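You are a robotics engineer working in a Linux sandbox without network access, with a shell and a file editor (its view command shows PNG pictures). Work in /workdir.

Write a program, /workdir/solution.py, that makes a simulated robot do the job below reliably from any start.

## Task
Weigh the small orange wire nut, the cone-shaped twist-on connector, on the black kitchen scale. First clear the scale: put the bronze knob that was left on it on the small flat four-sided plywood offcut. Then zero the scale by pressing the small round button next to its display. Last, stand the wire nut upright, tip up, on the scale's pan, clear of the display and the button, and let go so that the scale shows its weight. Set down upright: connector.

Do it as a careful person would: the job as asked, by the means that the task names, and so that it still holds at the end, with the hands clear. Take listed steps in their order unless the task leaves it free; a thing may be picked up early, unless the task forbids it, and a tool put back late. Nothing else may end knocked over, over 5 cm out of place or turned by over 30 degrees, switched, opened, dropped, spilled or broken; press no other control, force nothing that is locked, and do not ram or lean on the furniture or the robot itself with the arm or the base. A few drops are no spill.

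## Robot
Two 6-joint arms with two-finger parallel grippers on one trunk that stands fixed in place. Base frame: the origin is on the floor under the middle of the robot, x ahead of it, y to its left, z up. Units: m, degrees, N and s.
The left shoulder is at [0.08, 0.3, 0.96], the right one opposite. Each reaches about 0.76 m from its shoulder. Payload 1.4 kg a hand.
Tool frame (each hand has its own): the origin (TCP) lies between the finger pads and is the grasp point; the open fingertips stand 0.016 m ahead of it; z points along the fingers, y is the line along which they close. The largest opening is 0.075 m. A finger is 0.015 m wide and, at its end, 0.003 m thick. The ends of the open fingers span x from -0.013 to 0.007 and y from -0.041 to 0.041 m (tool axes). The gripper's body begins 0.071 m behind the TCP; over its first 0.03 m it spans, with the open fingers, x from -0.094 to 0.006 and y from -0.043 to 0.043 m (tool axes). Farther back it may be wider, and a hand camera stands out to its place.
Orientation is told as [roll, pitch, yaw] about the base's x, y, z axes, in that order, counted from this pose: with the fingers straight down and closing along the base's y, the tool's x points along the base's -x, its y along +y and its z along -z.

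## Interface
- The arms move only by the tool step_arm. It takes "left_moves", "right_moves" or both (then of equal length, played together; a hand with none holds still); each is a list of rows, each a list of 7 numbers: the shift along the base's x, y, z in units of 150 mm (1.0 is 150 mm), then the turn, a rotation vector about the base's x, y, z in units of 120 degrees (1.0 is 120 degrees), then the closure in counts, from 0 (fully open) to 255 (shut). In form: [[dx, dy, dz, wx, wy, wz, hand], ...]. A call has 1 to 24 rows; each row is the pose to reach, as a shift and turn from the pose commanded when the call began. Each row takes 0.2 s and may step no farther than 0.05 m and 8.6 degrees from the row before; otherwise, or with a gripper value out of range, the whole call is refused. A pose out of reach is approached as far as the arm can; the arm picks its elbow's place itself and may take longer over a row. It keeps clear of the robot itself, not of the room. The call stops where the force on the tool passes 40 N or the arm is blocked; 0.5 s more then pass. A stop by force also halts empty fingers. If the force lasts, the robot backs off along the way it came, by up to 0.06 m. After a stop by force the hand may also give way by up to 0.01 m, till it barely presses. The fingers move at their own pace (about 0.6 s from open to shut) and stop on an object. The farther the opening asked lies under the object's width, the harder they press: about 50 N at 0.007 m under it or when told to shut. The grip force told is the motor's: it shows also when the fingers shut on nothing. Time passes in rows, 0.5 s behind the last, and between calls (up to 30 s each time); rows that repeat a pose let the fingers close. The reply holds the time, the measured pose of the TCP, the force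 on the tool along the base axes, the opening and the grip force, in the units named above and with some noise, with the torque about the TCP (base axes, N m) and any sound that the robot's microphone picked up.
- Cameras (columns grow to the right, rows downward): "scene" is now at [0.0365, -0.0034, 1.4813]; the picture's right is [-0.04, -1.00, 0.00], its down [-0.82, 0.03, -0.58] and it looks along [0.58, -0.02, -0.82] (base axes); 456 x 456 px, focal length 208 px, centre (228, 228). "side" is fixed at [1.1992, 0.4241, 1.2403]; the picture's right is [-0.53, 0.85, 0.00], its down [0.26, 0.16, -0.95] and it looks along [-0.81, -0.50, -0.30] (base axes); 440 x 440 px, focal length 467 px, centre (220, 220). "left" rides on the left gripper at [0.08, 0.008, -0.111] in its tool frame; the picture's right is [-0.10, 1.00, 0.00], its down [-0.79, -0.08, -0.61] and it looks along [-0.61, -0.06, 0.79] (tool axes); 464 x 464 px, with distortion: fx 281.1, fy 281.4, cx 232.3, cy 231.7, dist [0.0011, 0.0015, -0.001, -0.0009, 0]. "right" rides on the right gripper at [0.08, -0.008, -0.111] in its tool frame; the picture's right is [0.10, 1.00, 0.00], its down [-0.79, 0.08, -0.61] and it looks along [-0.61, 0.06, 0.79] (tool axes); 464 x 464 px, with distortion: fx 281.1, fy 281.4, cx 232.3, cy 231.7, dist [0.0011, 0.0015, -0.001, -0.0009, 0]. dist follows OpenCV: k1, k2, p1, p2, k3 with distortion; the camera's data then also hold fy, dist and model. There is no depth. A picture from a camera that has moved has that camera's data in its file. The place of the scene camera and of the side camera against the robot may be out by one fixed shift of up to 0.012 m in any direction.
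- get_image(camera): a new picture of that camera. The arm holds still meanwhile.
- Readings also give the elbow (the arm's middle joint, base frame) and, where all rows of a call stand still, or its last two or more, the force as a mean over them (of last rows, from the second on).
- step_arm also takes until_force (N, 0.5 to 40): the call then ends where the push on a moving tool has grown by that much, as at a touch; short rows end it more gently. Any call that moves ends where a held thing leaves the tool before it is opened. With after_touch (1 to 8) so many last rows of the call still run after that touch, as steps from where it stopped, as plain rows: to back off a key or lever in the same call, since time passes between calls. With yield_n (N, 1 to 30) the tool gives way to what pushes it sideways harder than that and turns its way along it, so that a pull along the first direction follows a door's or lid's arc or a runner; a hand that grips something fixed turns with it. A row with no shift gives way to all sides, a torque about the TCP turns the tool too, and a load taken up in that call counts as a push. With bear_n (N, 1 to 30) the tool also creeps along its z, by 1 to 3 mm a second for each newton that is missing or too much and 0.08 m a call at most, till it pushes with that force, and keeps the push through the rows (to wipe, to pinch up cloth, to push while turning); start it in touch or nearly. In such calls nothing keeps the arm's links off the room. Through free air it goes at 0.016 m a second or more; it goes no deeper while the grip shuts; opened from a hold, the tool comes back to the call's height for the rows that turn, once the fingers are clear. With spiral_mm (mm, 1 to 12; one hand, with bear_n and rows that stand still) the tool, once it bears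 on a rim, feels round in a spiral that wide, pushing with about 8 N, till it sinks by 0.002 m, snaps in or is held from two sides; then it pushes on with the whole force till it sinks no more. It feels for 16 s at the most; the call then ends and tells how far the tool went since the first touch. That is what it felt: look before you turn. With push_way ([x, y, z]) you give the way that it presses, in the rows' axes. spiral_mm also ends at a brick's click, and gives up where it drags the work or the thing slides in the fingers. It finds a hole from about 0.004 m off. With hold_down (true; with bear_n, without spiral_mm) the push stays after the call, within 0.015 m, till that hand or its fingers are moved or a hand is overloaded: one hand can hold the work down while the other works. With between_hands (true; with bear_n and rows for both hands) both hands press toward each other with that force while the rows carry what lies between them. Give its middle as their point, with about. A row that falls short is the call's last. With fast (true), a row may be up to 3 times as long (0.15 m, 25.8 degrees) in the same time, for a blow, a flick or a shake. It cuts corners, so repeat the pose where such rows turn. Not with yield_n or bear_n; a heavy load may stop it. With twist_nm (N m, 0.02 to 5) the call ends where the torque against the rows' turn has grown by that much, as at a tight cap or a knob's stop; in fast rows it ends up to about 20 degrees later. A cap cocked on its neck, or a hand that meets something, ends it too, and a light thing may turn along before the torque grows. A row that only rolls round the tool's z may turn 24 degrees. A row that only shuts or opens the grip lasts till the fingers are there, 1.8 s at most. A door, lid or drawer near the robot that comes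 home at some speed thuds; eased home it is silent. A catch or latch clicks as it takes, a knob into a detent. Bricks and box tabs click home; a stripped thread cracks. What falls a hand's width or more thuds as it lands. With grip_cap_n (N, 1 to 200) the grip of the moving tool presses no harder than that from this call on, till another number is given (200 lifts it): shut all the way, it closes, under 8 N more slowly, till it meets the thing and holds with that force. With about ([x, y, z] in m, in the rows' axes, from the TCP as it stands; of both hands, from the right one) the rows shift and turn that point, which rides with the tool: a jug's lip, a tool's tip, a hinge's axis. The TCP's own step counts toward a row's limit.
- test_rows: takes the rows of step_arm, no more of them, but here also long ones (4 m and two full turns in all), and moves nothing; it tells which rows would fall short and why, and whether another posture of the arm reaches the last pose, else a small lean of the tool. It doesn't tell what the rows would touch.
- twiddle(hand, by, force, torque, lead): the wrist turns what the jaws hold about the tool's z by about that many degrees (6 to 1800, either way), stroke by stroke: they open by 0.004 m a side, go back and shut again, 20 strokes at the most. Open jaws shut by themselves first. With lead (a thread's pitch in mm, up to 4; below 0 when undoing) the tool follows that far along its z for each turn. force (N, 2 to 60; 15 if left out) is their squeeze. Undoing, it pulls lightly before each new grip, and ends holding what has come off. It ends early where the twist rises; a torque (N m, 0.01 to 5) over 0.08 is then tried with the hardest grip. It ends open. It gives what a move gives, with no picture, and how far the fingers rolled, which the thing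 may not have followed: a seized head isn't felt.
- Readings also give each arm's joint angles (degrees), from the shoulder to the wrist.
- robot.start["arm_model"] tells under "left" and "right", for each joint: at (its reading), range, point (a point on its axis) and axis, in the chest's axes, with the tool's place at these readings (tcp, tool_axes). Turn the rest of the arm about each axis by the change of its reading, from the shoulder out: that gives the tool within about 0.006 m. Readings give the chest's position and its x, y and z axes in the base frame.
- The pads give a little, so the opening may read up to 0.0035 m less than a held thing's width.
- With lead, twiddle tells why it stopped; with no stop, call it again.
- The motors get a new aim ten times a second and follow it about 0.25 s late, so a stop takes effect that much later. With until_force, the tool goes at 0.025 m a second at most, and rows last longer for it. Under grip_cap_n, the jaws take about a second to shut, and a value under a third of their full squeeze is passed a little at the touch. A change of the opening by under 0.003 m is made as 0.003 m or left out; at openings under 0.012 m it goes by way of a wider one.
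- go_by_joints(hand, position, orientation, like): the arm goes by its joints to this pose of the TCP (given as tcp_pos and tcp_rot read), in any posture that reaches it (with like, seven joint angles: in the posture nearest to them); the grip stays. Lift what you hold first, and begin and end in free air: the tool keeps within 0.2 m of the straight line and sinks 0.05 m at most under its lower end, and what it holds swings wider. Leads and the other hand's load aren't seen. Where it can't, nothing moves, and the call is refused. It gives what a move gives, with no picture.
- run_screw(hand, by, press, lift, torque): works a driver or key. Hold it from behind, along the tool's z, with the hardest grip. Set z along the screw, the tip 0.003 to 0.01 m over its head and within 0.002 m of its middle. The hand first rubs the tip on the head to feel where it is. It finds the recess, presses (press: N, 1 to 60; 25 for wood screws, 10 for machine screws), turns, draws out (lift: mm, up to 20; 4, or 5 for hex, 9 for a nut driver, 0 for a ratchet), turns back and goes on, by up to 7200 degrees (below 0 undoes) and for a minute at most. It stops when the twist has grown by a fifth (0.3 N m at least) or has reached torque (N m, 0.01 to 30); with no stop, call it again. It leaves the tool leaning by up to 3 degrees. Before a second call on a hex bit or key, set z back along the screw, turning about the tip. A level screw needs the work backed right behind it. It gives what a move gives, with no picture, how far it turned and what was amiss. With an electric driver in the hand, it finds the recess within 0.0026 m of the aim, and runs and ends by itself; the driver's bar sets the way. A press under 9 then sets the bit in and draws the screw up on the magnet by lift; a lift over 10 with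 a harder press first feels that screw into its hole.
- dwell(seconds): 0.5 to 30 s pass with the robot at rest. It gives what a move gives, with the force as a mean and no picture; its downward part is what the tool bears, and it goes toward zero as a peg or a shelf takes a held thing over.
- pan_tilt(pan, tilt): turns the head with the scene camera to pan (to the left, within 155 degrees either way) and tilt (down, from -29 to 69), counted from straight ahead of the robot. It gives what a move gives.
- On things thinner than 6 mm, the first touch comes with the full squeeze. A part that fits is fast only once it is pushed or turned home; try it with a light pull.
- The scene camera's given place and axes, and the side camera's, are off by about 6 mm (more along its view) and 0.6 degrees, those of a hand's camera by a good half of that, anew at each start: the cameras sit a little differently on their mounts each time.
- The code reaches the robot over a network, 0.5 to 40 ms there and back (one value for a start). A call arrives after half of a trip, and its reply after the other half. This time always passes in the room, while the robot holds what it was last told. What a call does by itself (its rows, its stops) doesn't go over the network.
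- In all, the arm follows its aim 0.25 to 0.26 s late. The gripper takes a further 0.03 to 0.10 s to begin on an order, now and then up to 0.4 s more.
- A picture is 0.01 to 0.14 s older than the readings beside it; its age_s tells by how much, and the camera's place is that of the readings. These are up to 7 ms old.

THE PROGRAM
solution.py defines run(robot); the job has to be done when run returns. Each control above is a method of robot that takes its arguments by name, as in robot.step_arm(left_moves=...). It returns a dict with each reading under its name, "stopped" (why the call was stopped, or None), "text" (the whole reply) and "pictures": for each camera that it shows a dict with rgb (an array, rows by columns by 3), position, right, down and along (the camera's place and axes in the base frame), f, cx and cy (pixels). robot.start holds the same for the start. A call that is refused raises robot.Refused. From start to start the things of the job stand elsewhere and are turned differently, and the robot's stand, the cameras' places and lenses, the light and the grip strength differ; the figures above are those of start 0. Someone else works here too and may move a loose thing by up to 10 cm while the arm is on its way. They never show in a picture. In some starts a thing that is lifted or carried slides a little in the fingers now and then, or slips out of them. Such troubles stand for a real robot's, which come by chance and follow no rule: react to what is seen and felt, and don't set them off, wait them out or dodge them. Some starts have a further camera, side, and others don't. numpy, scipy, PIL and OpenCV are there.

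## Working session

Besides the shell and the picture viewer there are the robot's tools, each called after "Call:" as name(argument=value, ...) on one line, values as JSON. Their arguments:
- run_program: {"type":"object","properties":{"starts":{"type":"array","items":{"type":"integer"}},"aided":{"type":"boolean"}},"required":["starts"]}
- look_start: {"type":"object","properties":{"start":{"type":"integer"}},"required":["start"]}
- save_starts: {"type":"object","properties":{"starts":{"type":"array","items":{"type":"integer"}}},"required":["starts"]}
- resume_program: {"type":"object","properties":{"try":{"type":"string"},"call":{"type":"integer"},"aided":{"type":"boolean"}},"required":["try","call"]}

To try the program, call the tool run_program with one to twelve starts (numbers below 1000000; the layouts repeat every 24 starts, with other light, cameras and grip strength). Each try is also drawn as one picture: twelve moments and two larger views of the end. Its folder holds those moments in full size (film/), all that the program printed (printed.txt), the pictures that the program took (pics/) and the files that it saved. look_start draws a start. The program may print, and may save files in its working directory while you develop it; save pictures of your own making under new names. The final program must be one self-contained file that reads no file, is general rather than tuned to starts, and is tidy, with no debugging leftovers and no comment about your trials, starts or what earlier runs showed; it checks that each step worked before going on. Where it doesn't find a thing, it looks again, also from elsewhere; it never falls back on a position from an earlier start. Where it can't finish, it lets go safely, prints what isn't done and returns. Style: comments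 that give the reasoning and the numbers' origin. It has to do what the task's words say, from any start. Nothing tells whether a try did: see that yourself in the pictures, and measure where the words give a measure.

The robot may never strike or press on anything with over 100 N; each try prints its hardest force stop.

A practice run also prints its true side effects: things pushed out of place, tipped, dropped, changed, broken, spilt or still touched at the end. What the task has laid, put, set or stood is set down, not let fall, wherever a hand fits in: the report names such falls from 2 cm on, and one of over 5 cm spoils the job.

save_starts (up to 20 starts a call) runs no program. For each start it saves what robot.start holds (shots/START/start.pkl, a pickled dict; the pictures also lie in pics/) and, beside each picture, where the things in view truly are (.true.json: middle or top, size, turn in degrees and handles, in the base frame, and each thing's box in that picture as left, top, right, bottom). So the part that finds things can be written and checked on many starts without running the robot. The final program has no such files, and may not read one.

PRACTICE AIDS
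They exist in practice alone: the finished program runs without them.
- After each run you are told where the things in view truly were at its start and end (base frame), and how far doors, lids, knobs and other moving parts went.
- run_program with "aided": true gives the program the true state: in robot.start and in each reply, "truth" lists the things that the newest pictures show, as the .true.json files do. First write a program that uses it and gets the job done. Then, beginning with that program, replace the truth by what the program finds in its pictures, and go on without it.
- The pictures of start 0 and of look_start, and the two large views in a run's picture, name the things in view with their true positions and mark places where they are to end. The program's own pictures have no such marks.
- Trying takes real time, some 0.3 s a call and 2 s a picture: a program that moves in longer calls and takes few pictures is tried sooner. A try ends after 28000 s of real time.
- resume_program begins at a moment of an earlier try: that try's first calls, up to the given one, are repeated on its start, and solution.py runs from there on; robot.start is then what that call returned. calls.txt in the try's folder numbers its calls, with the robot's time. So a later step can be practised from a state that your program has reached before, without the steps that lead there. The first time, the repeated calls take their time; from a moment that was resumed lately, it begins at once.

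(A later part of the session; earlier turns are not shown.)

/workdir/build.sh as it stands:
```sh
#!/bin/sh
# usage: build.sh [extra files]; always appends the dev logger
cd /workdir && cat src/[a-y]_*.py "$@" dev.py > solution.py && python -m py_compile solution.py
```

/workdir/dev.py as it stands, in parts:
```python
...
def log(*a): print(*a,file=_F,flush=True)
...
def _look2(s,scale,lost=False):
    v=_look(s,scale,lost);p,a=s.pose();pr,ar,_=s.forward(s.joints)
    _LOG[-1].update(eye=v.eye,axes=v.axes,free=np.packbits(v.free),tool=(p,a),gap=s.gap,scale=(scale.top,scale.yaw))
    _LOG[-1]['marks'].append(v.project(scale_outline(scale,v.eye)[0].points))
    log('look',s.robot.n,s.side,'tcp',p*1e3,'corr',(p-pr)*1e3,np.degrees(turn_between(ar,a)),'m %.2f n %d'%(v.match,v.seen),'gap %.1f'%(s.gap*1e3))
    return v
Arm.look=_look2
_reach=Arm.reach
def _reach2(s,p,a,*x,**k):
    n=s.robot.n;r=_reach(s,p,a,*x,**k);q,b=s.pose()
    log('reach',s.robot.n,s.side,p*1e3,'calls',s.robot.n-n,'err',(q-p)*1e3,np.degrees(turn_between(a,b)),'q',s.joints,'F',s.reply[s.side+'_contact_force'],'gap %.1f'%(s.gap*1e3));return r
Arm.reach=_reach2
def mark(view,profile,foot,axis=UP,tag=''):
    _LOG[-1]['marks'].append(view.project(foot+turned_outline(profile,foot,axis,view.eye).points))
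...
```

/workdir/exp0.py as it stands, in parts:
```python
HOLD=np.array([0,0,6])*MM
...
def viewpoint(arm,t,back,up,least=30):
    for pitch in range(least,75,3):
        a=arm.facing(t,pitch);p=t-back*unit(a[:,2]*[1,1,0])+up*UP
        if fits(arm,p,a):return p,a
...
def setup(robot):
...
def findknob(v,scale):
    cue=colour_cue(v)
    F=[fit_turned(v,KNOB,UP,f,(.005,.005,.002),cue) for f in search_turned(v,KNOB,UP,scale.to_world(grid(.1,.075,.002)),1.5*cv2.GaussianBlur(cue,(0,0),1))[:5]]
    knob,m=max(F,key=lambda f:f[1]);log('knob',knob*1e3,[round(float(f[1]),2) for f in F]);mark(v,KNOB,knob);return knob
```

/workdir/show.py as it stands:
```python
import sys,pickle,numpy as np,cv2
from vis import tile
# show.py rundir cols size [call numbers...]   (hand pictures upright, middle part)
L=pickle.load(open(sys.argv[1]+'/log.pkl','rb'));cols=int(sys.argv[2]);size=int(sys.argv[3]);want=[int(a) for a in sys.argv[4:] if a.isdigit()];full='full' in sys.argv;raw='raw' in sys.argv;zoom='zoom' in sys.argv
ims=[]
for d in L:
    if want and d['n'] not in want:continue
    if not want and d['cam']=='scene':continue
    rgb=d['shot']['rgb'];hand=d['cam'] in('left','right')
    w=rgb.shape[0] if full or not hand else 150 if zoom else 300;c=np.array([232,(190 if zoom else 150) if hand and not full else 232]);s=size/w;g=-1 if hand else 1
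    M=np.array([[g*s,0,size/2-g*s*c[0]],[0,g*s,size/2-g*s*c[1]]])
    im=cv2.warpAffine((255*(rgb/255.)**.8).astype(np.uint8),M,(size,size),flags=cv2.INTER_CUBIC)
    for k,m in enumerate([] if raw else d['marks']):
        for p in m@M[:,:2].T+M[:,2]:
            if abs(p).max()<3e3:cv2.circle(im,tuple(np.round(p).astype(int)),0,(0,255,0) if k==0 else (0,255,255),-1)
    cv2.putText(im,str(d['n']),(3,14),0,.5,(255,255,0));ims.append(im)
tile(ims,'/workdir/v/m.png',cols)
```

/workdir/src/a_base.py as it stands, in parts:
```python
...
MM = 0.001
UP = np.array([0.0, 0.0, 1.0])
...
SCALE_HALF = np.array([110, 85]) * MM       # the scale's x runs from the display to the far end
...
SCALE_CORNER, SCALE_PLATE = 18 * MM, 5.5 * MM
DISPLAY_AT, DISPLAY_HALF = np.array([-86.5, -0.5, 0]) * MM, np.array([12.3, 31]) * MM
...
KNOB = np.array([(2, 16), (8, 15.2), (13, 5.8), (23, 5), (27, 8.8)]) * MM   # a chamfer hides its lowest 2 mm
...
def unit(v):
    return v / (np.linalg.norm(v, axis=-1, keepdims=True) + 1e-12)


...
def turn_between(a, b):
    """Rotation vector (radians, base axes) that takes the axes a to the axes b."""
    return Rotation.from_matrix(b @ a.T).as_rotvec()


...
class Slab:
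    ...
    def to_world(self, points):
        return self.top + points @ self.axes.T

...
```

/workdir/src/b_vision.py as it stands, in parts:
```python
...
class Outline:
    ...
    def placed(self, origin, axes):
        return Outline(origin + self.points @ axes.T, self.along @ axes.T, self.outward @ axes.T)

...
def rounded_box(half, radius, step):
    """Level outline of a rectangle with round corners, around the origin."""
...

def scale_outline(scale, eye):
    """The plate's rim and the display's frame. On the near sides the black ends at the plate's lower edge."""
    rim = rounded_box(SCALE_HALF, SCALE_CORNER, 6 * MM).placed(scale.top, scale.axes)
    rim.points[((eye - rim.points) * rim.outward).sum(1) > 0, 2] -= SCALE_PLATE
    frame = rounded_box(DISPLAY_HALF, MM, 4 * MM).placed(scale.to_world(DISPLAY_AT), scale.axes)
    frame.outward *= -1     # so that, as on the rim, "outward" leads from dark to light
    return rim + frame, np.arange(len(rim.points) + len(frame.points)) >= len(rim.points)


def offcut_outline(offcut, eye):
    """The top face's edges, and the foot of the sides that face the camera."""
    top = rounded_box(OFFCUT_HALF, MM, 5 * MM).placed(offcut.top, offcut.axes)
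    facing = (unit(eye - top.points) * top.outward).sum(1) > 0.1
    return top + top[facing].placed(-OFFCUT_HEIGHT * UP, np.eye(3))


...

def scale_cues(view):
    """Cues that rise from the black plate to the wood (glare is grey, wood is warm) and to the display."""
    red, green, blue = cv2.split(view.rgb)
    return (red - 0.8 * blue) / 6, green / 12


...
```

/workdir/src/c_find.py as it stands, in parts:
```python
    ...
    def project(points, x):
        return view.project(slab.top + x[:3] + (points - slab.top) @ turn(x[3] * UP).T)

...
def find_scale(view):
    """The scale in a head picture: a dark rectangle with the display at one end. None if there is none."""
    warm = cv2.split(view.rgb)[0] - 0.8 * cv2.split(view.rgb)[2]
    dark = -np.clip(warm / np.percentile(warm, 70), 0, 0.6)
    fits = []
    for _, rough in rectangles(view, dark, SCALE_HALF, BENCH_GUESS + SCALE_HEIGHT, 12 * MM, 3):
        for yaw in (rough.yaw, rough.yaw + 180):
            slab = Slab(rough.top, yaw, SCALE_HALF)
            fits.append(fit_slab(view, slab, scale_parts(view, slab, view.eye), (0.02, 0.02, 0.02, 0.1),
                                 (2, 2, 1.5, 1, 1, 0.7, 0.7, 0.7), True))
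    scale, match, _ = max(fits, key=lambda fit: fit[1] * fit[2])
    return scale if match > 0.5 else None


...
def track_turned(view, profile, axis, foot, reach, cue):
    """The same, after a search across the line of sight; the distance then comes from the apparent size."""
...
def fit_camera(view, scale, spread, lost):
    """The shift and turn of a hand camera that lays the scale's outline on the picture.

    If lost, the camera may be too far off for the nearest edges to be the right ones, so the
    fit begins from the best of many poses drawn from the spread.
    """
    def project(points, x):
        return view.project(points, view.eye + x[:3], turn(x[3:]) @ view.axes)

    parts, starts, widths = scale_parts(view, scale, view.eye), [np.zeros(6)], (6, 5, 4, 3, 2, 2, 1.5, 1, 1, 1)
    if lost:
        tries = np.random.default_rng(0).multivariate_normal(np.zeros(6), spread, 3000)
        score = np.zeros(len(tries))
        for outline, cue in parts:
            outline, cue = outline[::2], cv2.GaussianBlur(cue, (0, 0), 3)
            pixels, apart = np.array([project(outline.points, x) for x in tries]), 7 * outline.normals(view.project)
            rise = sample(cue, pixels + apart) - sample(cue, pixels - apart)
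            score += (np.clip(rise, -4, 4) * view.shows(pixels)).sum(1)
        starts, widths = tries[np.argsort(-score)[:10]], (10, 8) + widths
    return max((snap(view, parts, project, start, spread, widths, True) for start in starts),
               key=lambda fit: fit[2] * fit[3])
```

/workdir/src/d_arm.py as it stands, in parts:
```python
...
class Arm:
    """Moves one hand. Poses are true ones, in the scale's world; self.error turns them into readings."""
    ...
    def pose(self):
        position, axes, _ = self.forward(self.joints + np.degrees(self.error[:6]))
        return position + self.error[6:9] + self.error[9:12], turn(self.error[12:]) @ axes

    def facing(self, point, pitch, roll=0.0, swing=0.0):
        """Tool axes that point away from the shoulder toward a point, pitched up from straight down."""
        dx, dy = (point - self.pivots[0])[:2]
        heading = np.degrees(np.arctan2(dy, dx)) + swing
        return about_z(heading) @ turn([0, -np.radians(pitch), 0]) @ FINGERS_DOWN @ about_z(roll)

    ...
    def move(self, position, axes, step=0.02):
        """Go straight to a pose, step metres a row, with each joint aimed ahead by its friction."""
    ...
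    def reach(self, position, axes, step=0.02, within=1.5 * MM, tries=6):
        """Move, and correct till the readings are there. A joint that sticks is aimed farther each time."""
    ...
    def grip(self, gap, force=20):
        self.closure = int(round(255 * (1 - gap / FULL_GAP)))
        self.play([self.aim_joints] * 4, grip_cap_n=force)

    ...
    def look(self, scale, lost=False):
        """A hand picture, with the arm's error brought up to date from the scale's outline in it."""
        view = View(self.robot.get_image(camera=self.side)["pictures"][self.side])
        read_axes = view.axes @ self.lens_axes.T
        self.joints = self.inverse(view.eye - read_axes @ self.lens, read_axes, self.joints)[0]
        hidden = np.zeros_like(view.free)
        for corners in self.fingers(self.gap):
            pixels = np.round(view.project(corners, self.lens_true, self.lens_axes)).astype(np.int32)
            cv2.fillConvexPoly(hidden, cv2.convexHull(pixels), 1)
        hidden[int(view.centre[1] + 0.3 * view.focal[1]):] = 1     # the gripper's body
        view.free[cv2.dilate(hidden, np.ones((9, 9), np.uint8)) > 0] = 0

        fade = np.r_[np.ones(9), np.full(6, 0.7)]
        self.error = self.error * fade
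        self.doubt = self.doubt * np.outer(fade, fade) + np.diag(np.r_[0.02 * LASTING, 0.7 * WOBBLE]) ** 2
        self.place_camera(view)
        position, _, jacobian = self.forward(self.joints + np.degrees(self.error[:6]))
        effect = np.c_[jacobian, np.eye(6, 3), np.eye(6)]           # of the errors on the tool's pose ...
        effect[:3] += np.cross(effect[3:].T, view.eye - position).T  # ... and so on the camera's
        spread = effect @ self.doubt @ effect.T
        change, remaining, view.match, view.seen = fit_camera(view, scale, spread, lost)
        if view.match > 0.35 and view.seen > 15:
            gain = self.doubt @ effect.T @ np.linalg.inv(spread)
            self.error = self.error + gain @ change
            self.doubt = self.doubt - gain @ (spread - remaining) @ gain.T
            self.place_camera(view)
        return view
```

View /workdir/v/m.png

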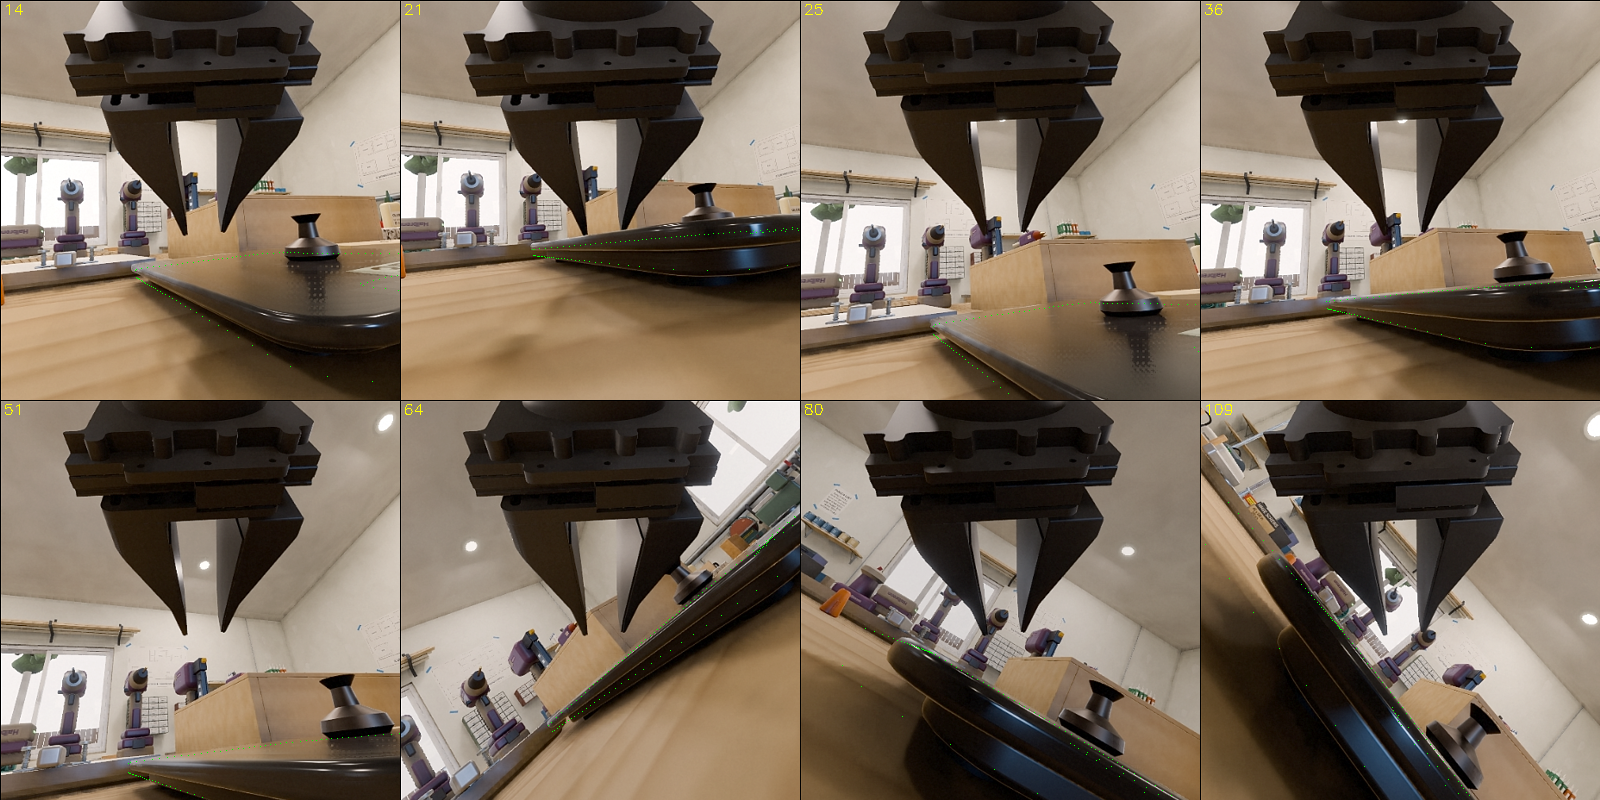

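```bash
cd /workdir && python - <<'E'
s=open('src/b_vision.py').read()
a=s.index("def scale_outline");b=s.index("def offcut_outline")
s=s[:a]+'''def scale_outlines(scale, eye):
    """The plate's rim and the display's frame, both with "outward" leading from dark to light.

    On the near sides the black ends at the plate's lower edge, but only from above: a flat view
    shows the dark base under it. Very near points are left out, too; the rim's bevel tells there.
    """
    rim = rounded_box(SCALE_HALF, SCALE_CORNER, 6 * MM).placed(scale.top, scale.axes)
    beyond, height = ((eye - rim.points) * rim.outward).sum(1), eye[2] - scale.top[2]
    rim.points[beyond > 0, 2] -= SCALE_PLATE
    frame = rounded_box(DISPLAY_HALF, MM, 4 * MM).placed(scale.to_world(DISPLAY_AT), scale.axes)
    frame.outward *= -1
    return rim[(height > 0.7 * beyond) & (np.linalg.norm(rim.points - eye, axis=1) > 0.08)], frame


'''+s[b:]
a=s.index("def scale_cues")
s=s[:a]+'''def warm_cue(view):
    """Rises from the black plate to the wood, and hardly to the plate's glare, which is grey."""
    return view.rgb[..., 0] - 0.8 * view.rgb[..., 2]


def scale_parts(view, scale):
    return list(zip(scale_outlines(scale, view.eye), (warm_cue(view) / 6, view.rgb[..., 1] / 12)))


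'''
open('src/b_vision.py','w').write(s)
s=open('src/c_find.py').read()
s=s.replace("scale_parts(view, slab, view.eye)","scale_parts(view, slab)").replace("scale_parts(view, scale, view.eye)","scale_parts(view, scale)")
s=s.replace("warm = cv2.split(view.rgb)[0] - 0.8 * cv2.split(view.rgb)[2]","warm = warm_cue(view)")
open('src/c_find.py','w').write(s)
s=open('src/d_arm.py').read()
s=s.replace("if view.match > 0.35 and view.seen > 15:","if view.match > 0.4 and view.seen > 15 and view.eye[2] > scale.top[2] + 15 * MM:")
open('src/d_arm.py','w').write(s)
s=open('dev.py').read()
s=s.replace("v.project(scale_outline(scale,v.eye)[0].points)","v.project(np.concatenate([o.points for o in scale_outlines(scale,v.eye)]))")
s=s.replace("n=s.robot.n;r=_reach(s,p,a,*x,**k);q,b=s.pose()","n=s.robot.n;_E.clear();r=_reach(s,p,a,*x,**k);q,b=s.pose()")
s=s.replace("'calls',s.robot.n-n,'err',(q-p)*1e3,np.degrees(turn_between(a,b)),'q',s.joints,'F',s.reply[s.side+'_contact_force'],","'err',*_E,'elbow %.0f'%s.joints[2],'Fz',s.reply[s.side+'_contact_force'][2],")
s=s.replace("_reach=Arm.reach","""_E=[];_move=Arm.move
def _move2(s,p,a,*x,**k):
    r=_move(s,p,a,*x,**k);_E.append(np.round((s.pose()[0]-p)*1e3).astype(int));return r
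Arm.move=_move2
_reach=Arm.reach""")
open('dev.py','w').write(s)
E
cat > exp3.py <<'E'
def tilted(arm,t,pitch,beta):
    return arm.facing(t,pitch,np.degrees(np.arcsin(np.sin(np.radians(beta))/np.sin(np.radians(pitch)))))
def servo(arm,scale,prof,foot,h,a,cuef,hold=HOLD,side=0):
    for back,up in((.035,.02),(0,0),(0,0)):
        p=foot+h*UP-a@hold-back*unit(a[:,2]*[1,1,0])+up*UP
        arm.reach(p,a,step=.012,within=1.5*MM if back==0 else 4*MM)
        v=arm.look(scale);f,m=track_turned(v,prof,UP,foot,.008,cuef(v));mark(v,prof,f)
        p,b=arm.pose();log('  thing',f*1e3,'d',(f-foot)*1e3,'m %.2f'%m,'in tool',b.T@(f+h*UP-p)*1e3,'cam h',(v.eye-f)[2]*1e3)
        foot=f
    return foot
def run(robot):
    (L,R),scale,offcut,nut=setup(robot)
    for pitch,beta,h in((55,0,.027),(55,0,.02),(63,-25,.027),(67,-40,.027),(73,-55,.027),(78,-70,None)):
        L.reach(*viewpoint(L,scale.top,.14,.12),step=.03,within=.01);v=L.look(scale,pitch==55 and h>.025);knob=findknob(v,scale)
        L.grip(.034 if h else 0);a=tilted(L,knob,pitch,beta);log('TRY',pitch,beta,h)
        if h is None:
            hold=np.array([0,0,8])*MM
            knob=servo(L,scale,KNOB,knob,.04,a,colour_cue,hold)
            p=knob+.024*UP-a@hold;L.reach(p,a,step=.004,tries=2);L.look(scale);d=unit(a[:,2]*[1,1,0])
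            for k in(1,2):L.move(p-.02*k*d,a,step=.004);log('drag',(L.pose()[0]-p)*1e3);L.look(scale)
        else:
            knob=servo(L,scale,KNOB,knob,h,a,colour_cue);p=L.pose()[0]
            L.grip(0);log('GAP',L.gap);L.look(scale)
            L.reach(p+.012*UP,a,step=.005,within=.003);log('GAP',L.gap);L.look(scale)
            L.reach(p,a,step=.005,tries=3);L.grip(.034)
        p=L.pose()[0];L.reach(p-.04*a[:,2]+.015*UP,a,within=.01)
    L.reach(*viewpoint(L,scale.top,.14,.12),step=.03,within=.01);v=L.look(scale);knob=findknob(v,scale)
E
./build.sh exp0.py exp3.py
```

```text
(no output)
```

Call:
run_program(starts=[13], aided=true)

```text
start 13: the program ran to its end; ended at 183 s after 153 calls; force stops 0; side effects: none; picture: runs/008_start13/film.png
truly, at the start (base frame, m): bronze cabinet knob middle [0.678, -0.037, 0.911], turned -140.0 degrees; plywood offcut middle [0.682, -0.168, 0.889], turned -113.0 degrees; kitchen scale tare button middle [0.564, -0.055, 0.899], slid to -0.0 (shut 0.0, open 0.002); wire connector middle [0.645, 0.222, 0.892], turned -173.0 degrees; kitchen scale pan top [0.668, 0.0, 0.898], turned -90.0 degrees; shelf support clip middle [0.66, 0.26, 0.886], turned 90.0 degrees; kitchen scale middle [0.65, 0.0, 0.889], turned -90.0 degrees; cedar shim middle [0.71, -0.58, 0.883], turned 88.0 degrees; cedar shim middle [0.76, -0.58, 0.883], turned 93.0 degrees
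truly, at the end (base frame, m): bronze cabinet knob middle [0.545, -0.022, 0.911], turned -69.0 degrees; plywood offcut middle [0.682, -0.168, 0.889], turned -113.0 degrees; kitchen scale tare button middle [0.564, -0.055, 0.899], slid to -0.0 (shut 0.0, open 0.002); wire connector middle [0.645, 0.222, 0.892], turned -173.0 degrees; kitchen scale pan top [0.668, 0.0, 0.898], turned -90.0 degrees; kitchen scale middle [0.65, 0.0, 0.889], turned -90.0 degrees; shelf support clip middle [0.66, 0.26, 0.886], turned 90.0 degrees; first hinge screw middle [0.83, 0.116, 0.912], slid to 0.0 (shut 0.0, open 0.014); second hinge screw middle [0.83, 0.164, 0.912], slid to 0.0 (shut 0.0, open 0.014); cedar shim middle [0.71, -0.58, 0.883], turned 88.0 degrees; cedar shim middle [0.76, -0.58, 0.883], turned 93.0 degrees; vise crank handle middle [0.401, -0.88, 0.959], turned to 0.0 degrees (shut 0.0, open 2880.0); vise sliding jaw middle [0.517, -0.88, 0.96], slid to 0.0 (shut 0.0, open 0.048)
truly, parts that move: kitchen scale tare button slides from 0 (shut) to 2 (open) mm: -0 at the start, -0 to 0.9 on the way, -0 at the end; vise crank handle turns from 0 (shut) to 2880 (open) degrees: 0 at the start, 0 to 0 on the way, 0 at the end; vise sliding jaw slides from 0 (shut) to 48 (open) mm: 0 at the start, 0 to 0 on the way, 0 at the end; first hinge screw slides from 0 (shut) to 14 (open) mm: 0 at the start, 0 to 0 on the way, 0 at the end; second hinge screw slides from 0 (shut) to 14 (open) mm: 0 at the start, 0 to 0 on the way, 0 at the end; third hinge screw slides from 0 (shut) to 14 (open) mm: 0 at the start, 0 to 0 on the way, 0 at the end
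```

```bash
cd /workdir && grep -vE "^look" runs/008_start13/dev.txt | cut -c1-170; python show.py runs/008_start13 6 260 zoom
```

```text
reach 2 left [ 420.  470. 1050.] err [-1  0 -1] elbow 70 Fz -0.8 gap 75.0
lens [-1.1 -1.6 -1.1]
reach 4 right [ 420. -470. 1050.] err [-1 -1 -3] elbow 71 Fz -3.8 gap 75.0
lens [-1.3 -2.9  0.6]
scale [650.6 -23.6 900.4] -0.2785255680050448 offcut [ 687.5 -191.6  900.8] 67.4616601620265 nut [642.  198.  882.4]
reach 7 left [ 527.8   43.6 1020.4] err [-2  1 -1] elbow 38 Fz -1.4 gap 75.0
knob [679.6 -61.8 900.4] [0.55, 0.52, 0.26, 0.35, 0.28]
TRY 55 0 0.027
reach 11 left [645.2 -41.7 950.8] err [-2 -1 -5] [ 0 -1 -3] elbow 40 Fz -0.8 gap 35.0
  thing [683.  -55.  894.5] d [ 3.4  6.8 -5.9] m 0.15 in tool [-3.9  7.  44.6] cam h 50.24979124125184
reach 18 left [678.8 -52.5 924.9] err [-8  3 -8] [-7  6 12] [-4  2 -5] [-9  4 -9] [ -9   6 -11] [-7  2 -2] elbow 27 Fz -0.3 gap 35.0
  thing [685.1 -50.8 889.6] d [ 2.1  4.2 -4.9] m 0.17 in tool [-1.4  6.1 14.6] cam h 28.85112469584672
reach 25 left [680.9 -48.3 920.1] err [-5  2  9] [-5  4 -2] [-7  2 20] [-5  4  3] [-7  2 -2] [-7  5  1] elbow 18 Fz 0.0 gap 35.0
  thing [689.2 -44.6 889.3] d [ 4.1  6.2 -0.3] m 0.16 in tool [-4.   6.6 15.3] cam h 30.30377685747876
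GAP 0.0
reach 34 left [673.  -42.8 933.7] err [-2  1 -4] [ 1 -1  8] [ -8   5 -15] [-3  2 -8] [ -4   3 -13] [-3  2 -8] elbow 11 Fz -4.0 gap 0.0
GAP 0.0
reach 38 left [673.  -42.8 921.7] err [ 5 -3 29] [ 0  0 -2] [ 1 -1 -3] elbow 19 Fz -0.1 gap 0.0
reach 40 left [645.8 -26.9 956.8] err [1 0 3] elbow 44 Fz 3.1 gap 34.1
reach 41 left [ 527.8   43.6 1020.4] err [-1 -1 -6] elbow 36 Fz -1.8 gap 34.1
knob [594.8 -19.7 900.5] [0.63, 0.63, 0.36, 0.33, 0.32]
TRY 55 0 0.02
reach 44 left [560.5   0.8 943.9] err [ 2 -1  1] elbow 88 Fz 1.8 gap 34.1
  thing [597.5 -21.2 899.8] d [ 2.8 -1.5 -0.7] m 0.53 in tool [-6.4 -4.1 48. ] cam h 41.57009376578835
reach 50 left [593.3 -18.7 923.3] err [ 0  1 -2] [ 1 -1  2] [-2  1 -3] [ 0  2 -2] [0 0 0] elbow 77 Fz -1.4 gap 34.1
  thing [597.6 -21.6 900.4] d [ 0.1 -0.4  0.5] m 0.60 in tool [-0.9  0.3  4.7] cam h 21.328269621977757
reach 57 left [593.4 -19.1 923.8] err [ 0  1 -3] [-3  0 -5] [1 1 1] [1 1 2] [ 0 -1  1] [-1  2 -2] elbow 78 Fz -1.2 gap 34.1
  thing [598.4 -21.6 900.1] d [ 0.7 -0.1 -0.2] m 0.58 in tool [-3.   1.   6.2] cam h 20.483857486772393
GAP 0.0161
reach 62 left [592.  -19.  933.2] err [-2  1 -9] [ 0  0 -1] elbow 76 Fz -2.7 gap 16.1
GAP 0.0161
reach 66 left [592.  -19.  921.2] err [ 1 -1  1] [1 0 1] [ 1 -1  1] elbow 79 Fz 0.3 gap 16.1
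reach 68 left [562.   -1.6 957.3] err [1 0 0] elbow 86 Fz -1.1 gap 34.1
reach 69 left [ 527.8   43.6 1020.4] err [ 1  0 -2] elbow 33 Fz -4.0 gap 34.1
knob [591.6 -18.  900.1] [0.62, 0.35, 0.36, 0.62, 0.29]
TRY 63 -25 0.027
reach 72 left [557.    2.7 949.8] err [ 0 -1  1] elbow 100 Fz 2.1 gap 34.1
  thing [591.9 -17.9 899.6] d [ 0.3  0.1 -0.5] m 0.51 in tool [ 1.3 -0.8 47.8] cam h 35.86955931682356
reach 74 left [587.3 -15.1 929.3] err [0 1 0] elbow 91 Fz -1.0 gap 34.1
  thing [593.4 -19.  901.1] d [ 1.5 -1.2  1.5] m 0.57 in tool [-2.1 -1.2  8. ] cam h 14.303577160048597
reach 77 left [588.8 -16.3 930.8] err [ 0 -1 -1] [ 1  0 -1] elbow 91 Fz -0.4 gap 34.1
  thing [594.9 -17.7 902.1] d [1.5 1.4 1. ] m 0.56 in tool [-1.9 -0.   5.8] cam h 13.480169931621933
GAP 0.0155
reach 82 left [589.5 -15.4 942.2] err [-2  1 -9] [0 1 0] elbow 89 Fz -2.7 gap 15.5
GAP 0.0155
reach 84 left [589.5 -15.4 930.2] err [-1 -1 -1] elbow 91 Fz 2.1 gap 15.5
reach 86 left [558.1   2.7 962.1] err [1 0 0] elbow 99 Fz 0.2 gap 34.4
reach 87 left [ 527.8   43.6 1020.4] err [ 0  0 -1] elbow 34 Fz -4.3 gap 34.4
knob [590.  -17.8 900.9] [0.65, 0.35, 0.65, 0.35, 0.23]
TRY 67 -40 0.027
reach 90 left [555.2   3.  950.2] err [ 0 -1  0] elbow 106 Fz 2.1 gap 34.4
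  thing [590.2 -17.8 899.9] d [ 0.3  0.  -1. ] m 0.47 in tool [ 1.5  3.3 46.3] cam h 36.08068112229989
reach 93 left [585.5 -15.  929.2] err [-1  1 -1] [1 0 1] elbow 97 Fz 0.2 gap 34.4
  thing [589.3 -25.  900.8] d [-0.9 -7.1  0.9] m 0.52 in tool [ 3.8 -6.6  8.4] cam h 15.936171088465457
reach 97 left [584.6 -22.1 930.1] err [ 0 -1  1] [1 2 0] [ 0 -1  0] elbow 97 Fz -0.7 gap 34.7
  thing [589.1 -32.  902. ] d [-0.2 -7.1  1.2] m 0.55 in tool [ 1.7 -6.   9.3] cam h 15.037766858635116
GAP 0.0
reach 103 left [583.7 -22.3 941.9] err [-3  1 -9] [1 0 3] [ 0 -2  2] elbow 96 Fz 2.1 gap 0.0
GAP 0.0
reach 105 left [583.7 -22.3 929.9] err [0 0 0] elbow 97 Fz 2.0 gap 0.0
reach 107 left [551.7  -3.  959.1] err [ 1 -1  0] elbow 106 Fz -1.8 gap 34.1
reach 108 left [ 527.8   43.6 1020.4] err [-1  1 -2] elbow 38 Fz -3.5 gap 34.1
knob [572.6 -41.4 900.7] [0.62, 0.36, 0.34, 0.29, 0.31]
TRY 73 -55 0.027
reach 111 left [538.7 -18.8 949.5] err [ 0  0 -1] elbow 113 Fz 1.8 gap 34.1
  thing [574.4 -40.9 902. ] d [1.8 0.5 1.3] m 0.52 in tool [ 1.9  5.6 45.9] cam h 34.3237296538158
reach 118 left [569.7 -37.7 930.8] err [1 1 5] [ 2 -1  5] [ 2 -2  5] [ 1  2 -2] [-1  0 -3] [ 0  1 -2] elbow 104 Fz -2.6 gap 34.1
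  thing [573.9 -49.  903.8] d [-0.5 -8.1  1.8] m 0.30 in tool [ 3.6 -8.4 10.4] cam h 14.0007593031789
reach 122 left [569.1 -45.8 932.6] err [2 1 0] [ 0 -2  1] [1 0 1] elbow 103 Fz -0.3 gap 34.1
  thing [573.5 -54.3 905.7] d [-0.4 -5.4  1.8] m 0.35 in tool [ 3.7 -4.5  8.1] cam h 15.720742395991971
GAP 0.0
reach 127 left [569.7 -45.1 945.1] err [ 0  0 -3] [ 0  0 -1] elbow 102 Fz -3.1 gap 0.0
GAP 0.0
reach 129 left [569.7 -45.1 933.1] err [0 0 0] elbow 103 Fz 1.8 gap 0.0
reach 131 left [538.1 -24.  960.2] err [ 1 -1  1] elbow 112 Fz -1.5 gap 34.1
reach 132 left [ 527.8   43.6 1020.4] err [ 0 -1 -2] elbow 36 Fz -3.8 gap 34.1
knob [561.6 -64.2 900.6] [0.43, 0.27, 0.35, 0.36, 0.31]
TRY 78 -70 None
reach 136 left [527.  -39.  962.2] err [ 0  0 -3] elbow 117 Fz 2.0 gap 0.0
  thing [565.  -61.8 900.7] d [3.4 2.4 0.2] m 0.34 in tool [-3.9  7.5 46.9] cam h 52.59848995714933
reach 139 left [558.7 -57.2 942.4] err [-2 -1 -2] [1 1 0] elbow 107 Fz -1.4 gap 0.0
  thing [562.7 -61.7 895.4] d [-2.3  0.1 -5.3] m 0.33 in tool [2.  3.7 6.2] cam h 41.7627770325294
reach 142 left [556.4 -57.1 937.1] err [ 2 -2  2] [ 0  1 -1] elbow 108 Fz -1.0 gap 0.0
  thing [561.8 -60.8 896.1] d [-0.9  0.9  0.7] m 0.32 in tool [ 0.6 -1.   7.9] cam h 36.26704075979647
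  !! call 144 step_arm None ['heard: click']
reach 145 left [555.5 -56.2 921.8] err [ 3 -1 13] [ 3 -1 13] elbow 109 Fz 3.4 gap 0.0
drag [-13.3   9.3  12.3]
drag [-30.1  21.6  12.4]
reach 151 left [493.3 -10.8 957.6] err [ 1 -1  1] elbow 128 Fz -1.3 gap 0.0
reach 152 left [ 527.8   43.6 1020.4] err [0 0 0] elbow 36 Fz 1.6 gap 0.0
knob [593.9  19.7 900.8] [0.35, 0.36, 0.3, 0.22, 0.25]
cpu 9.722706969 wall 300.683336019516
```

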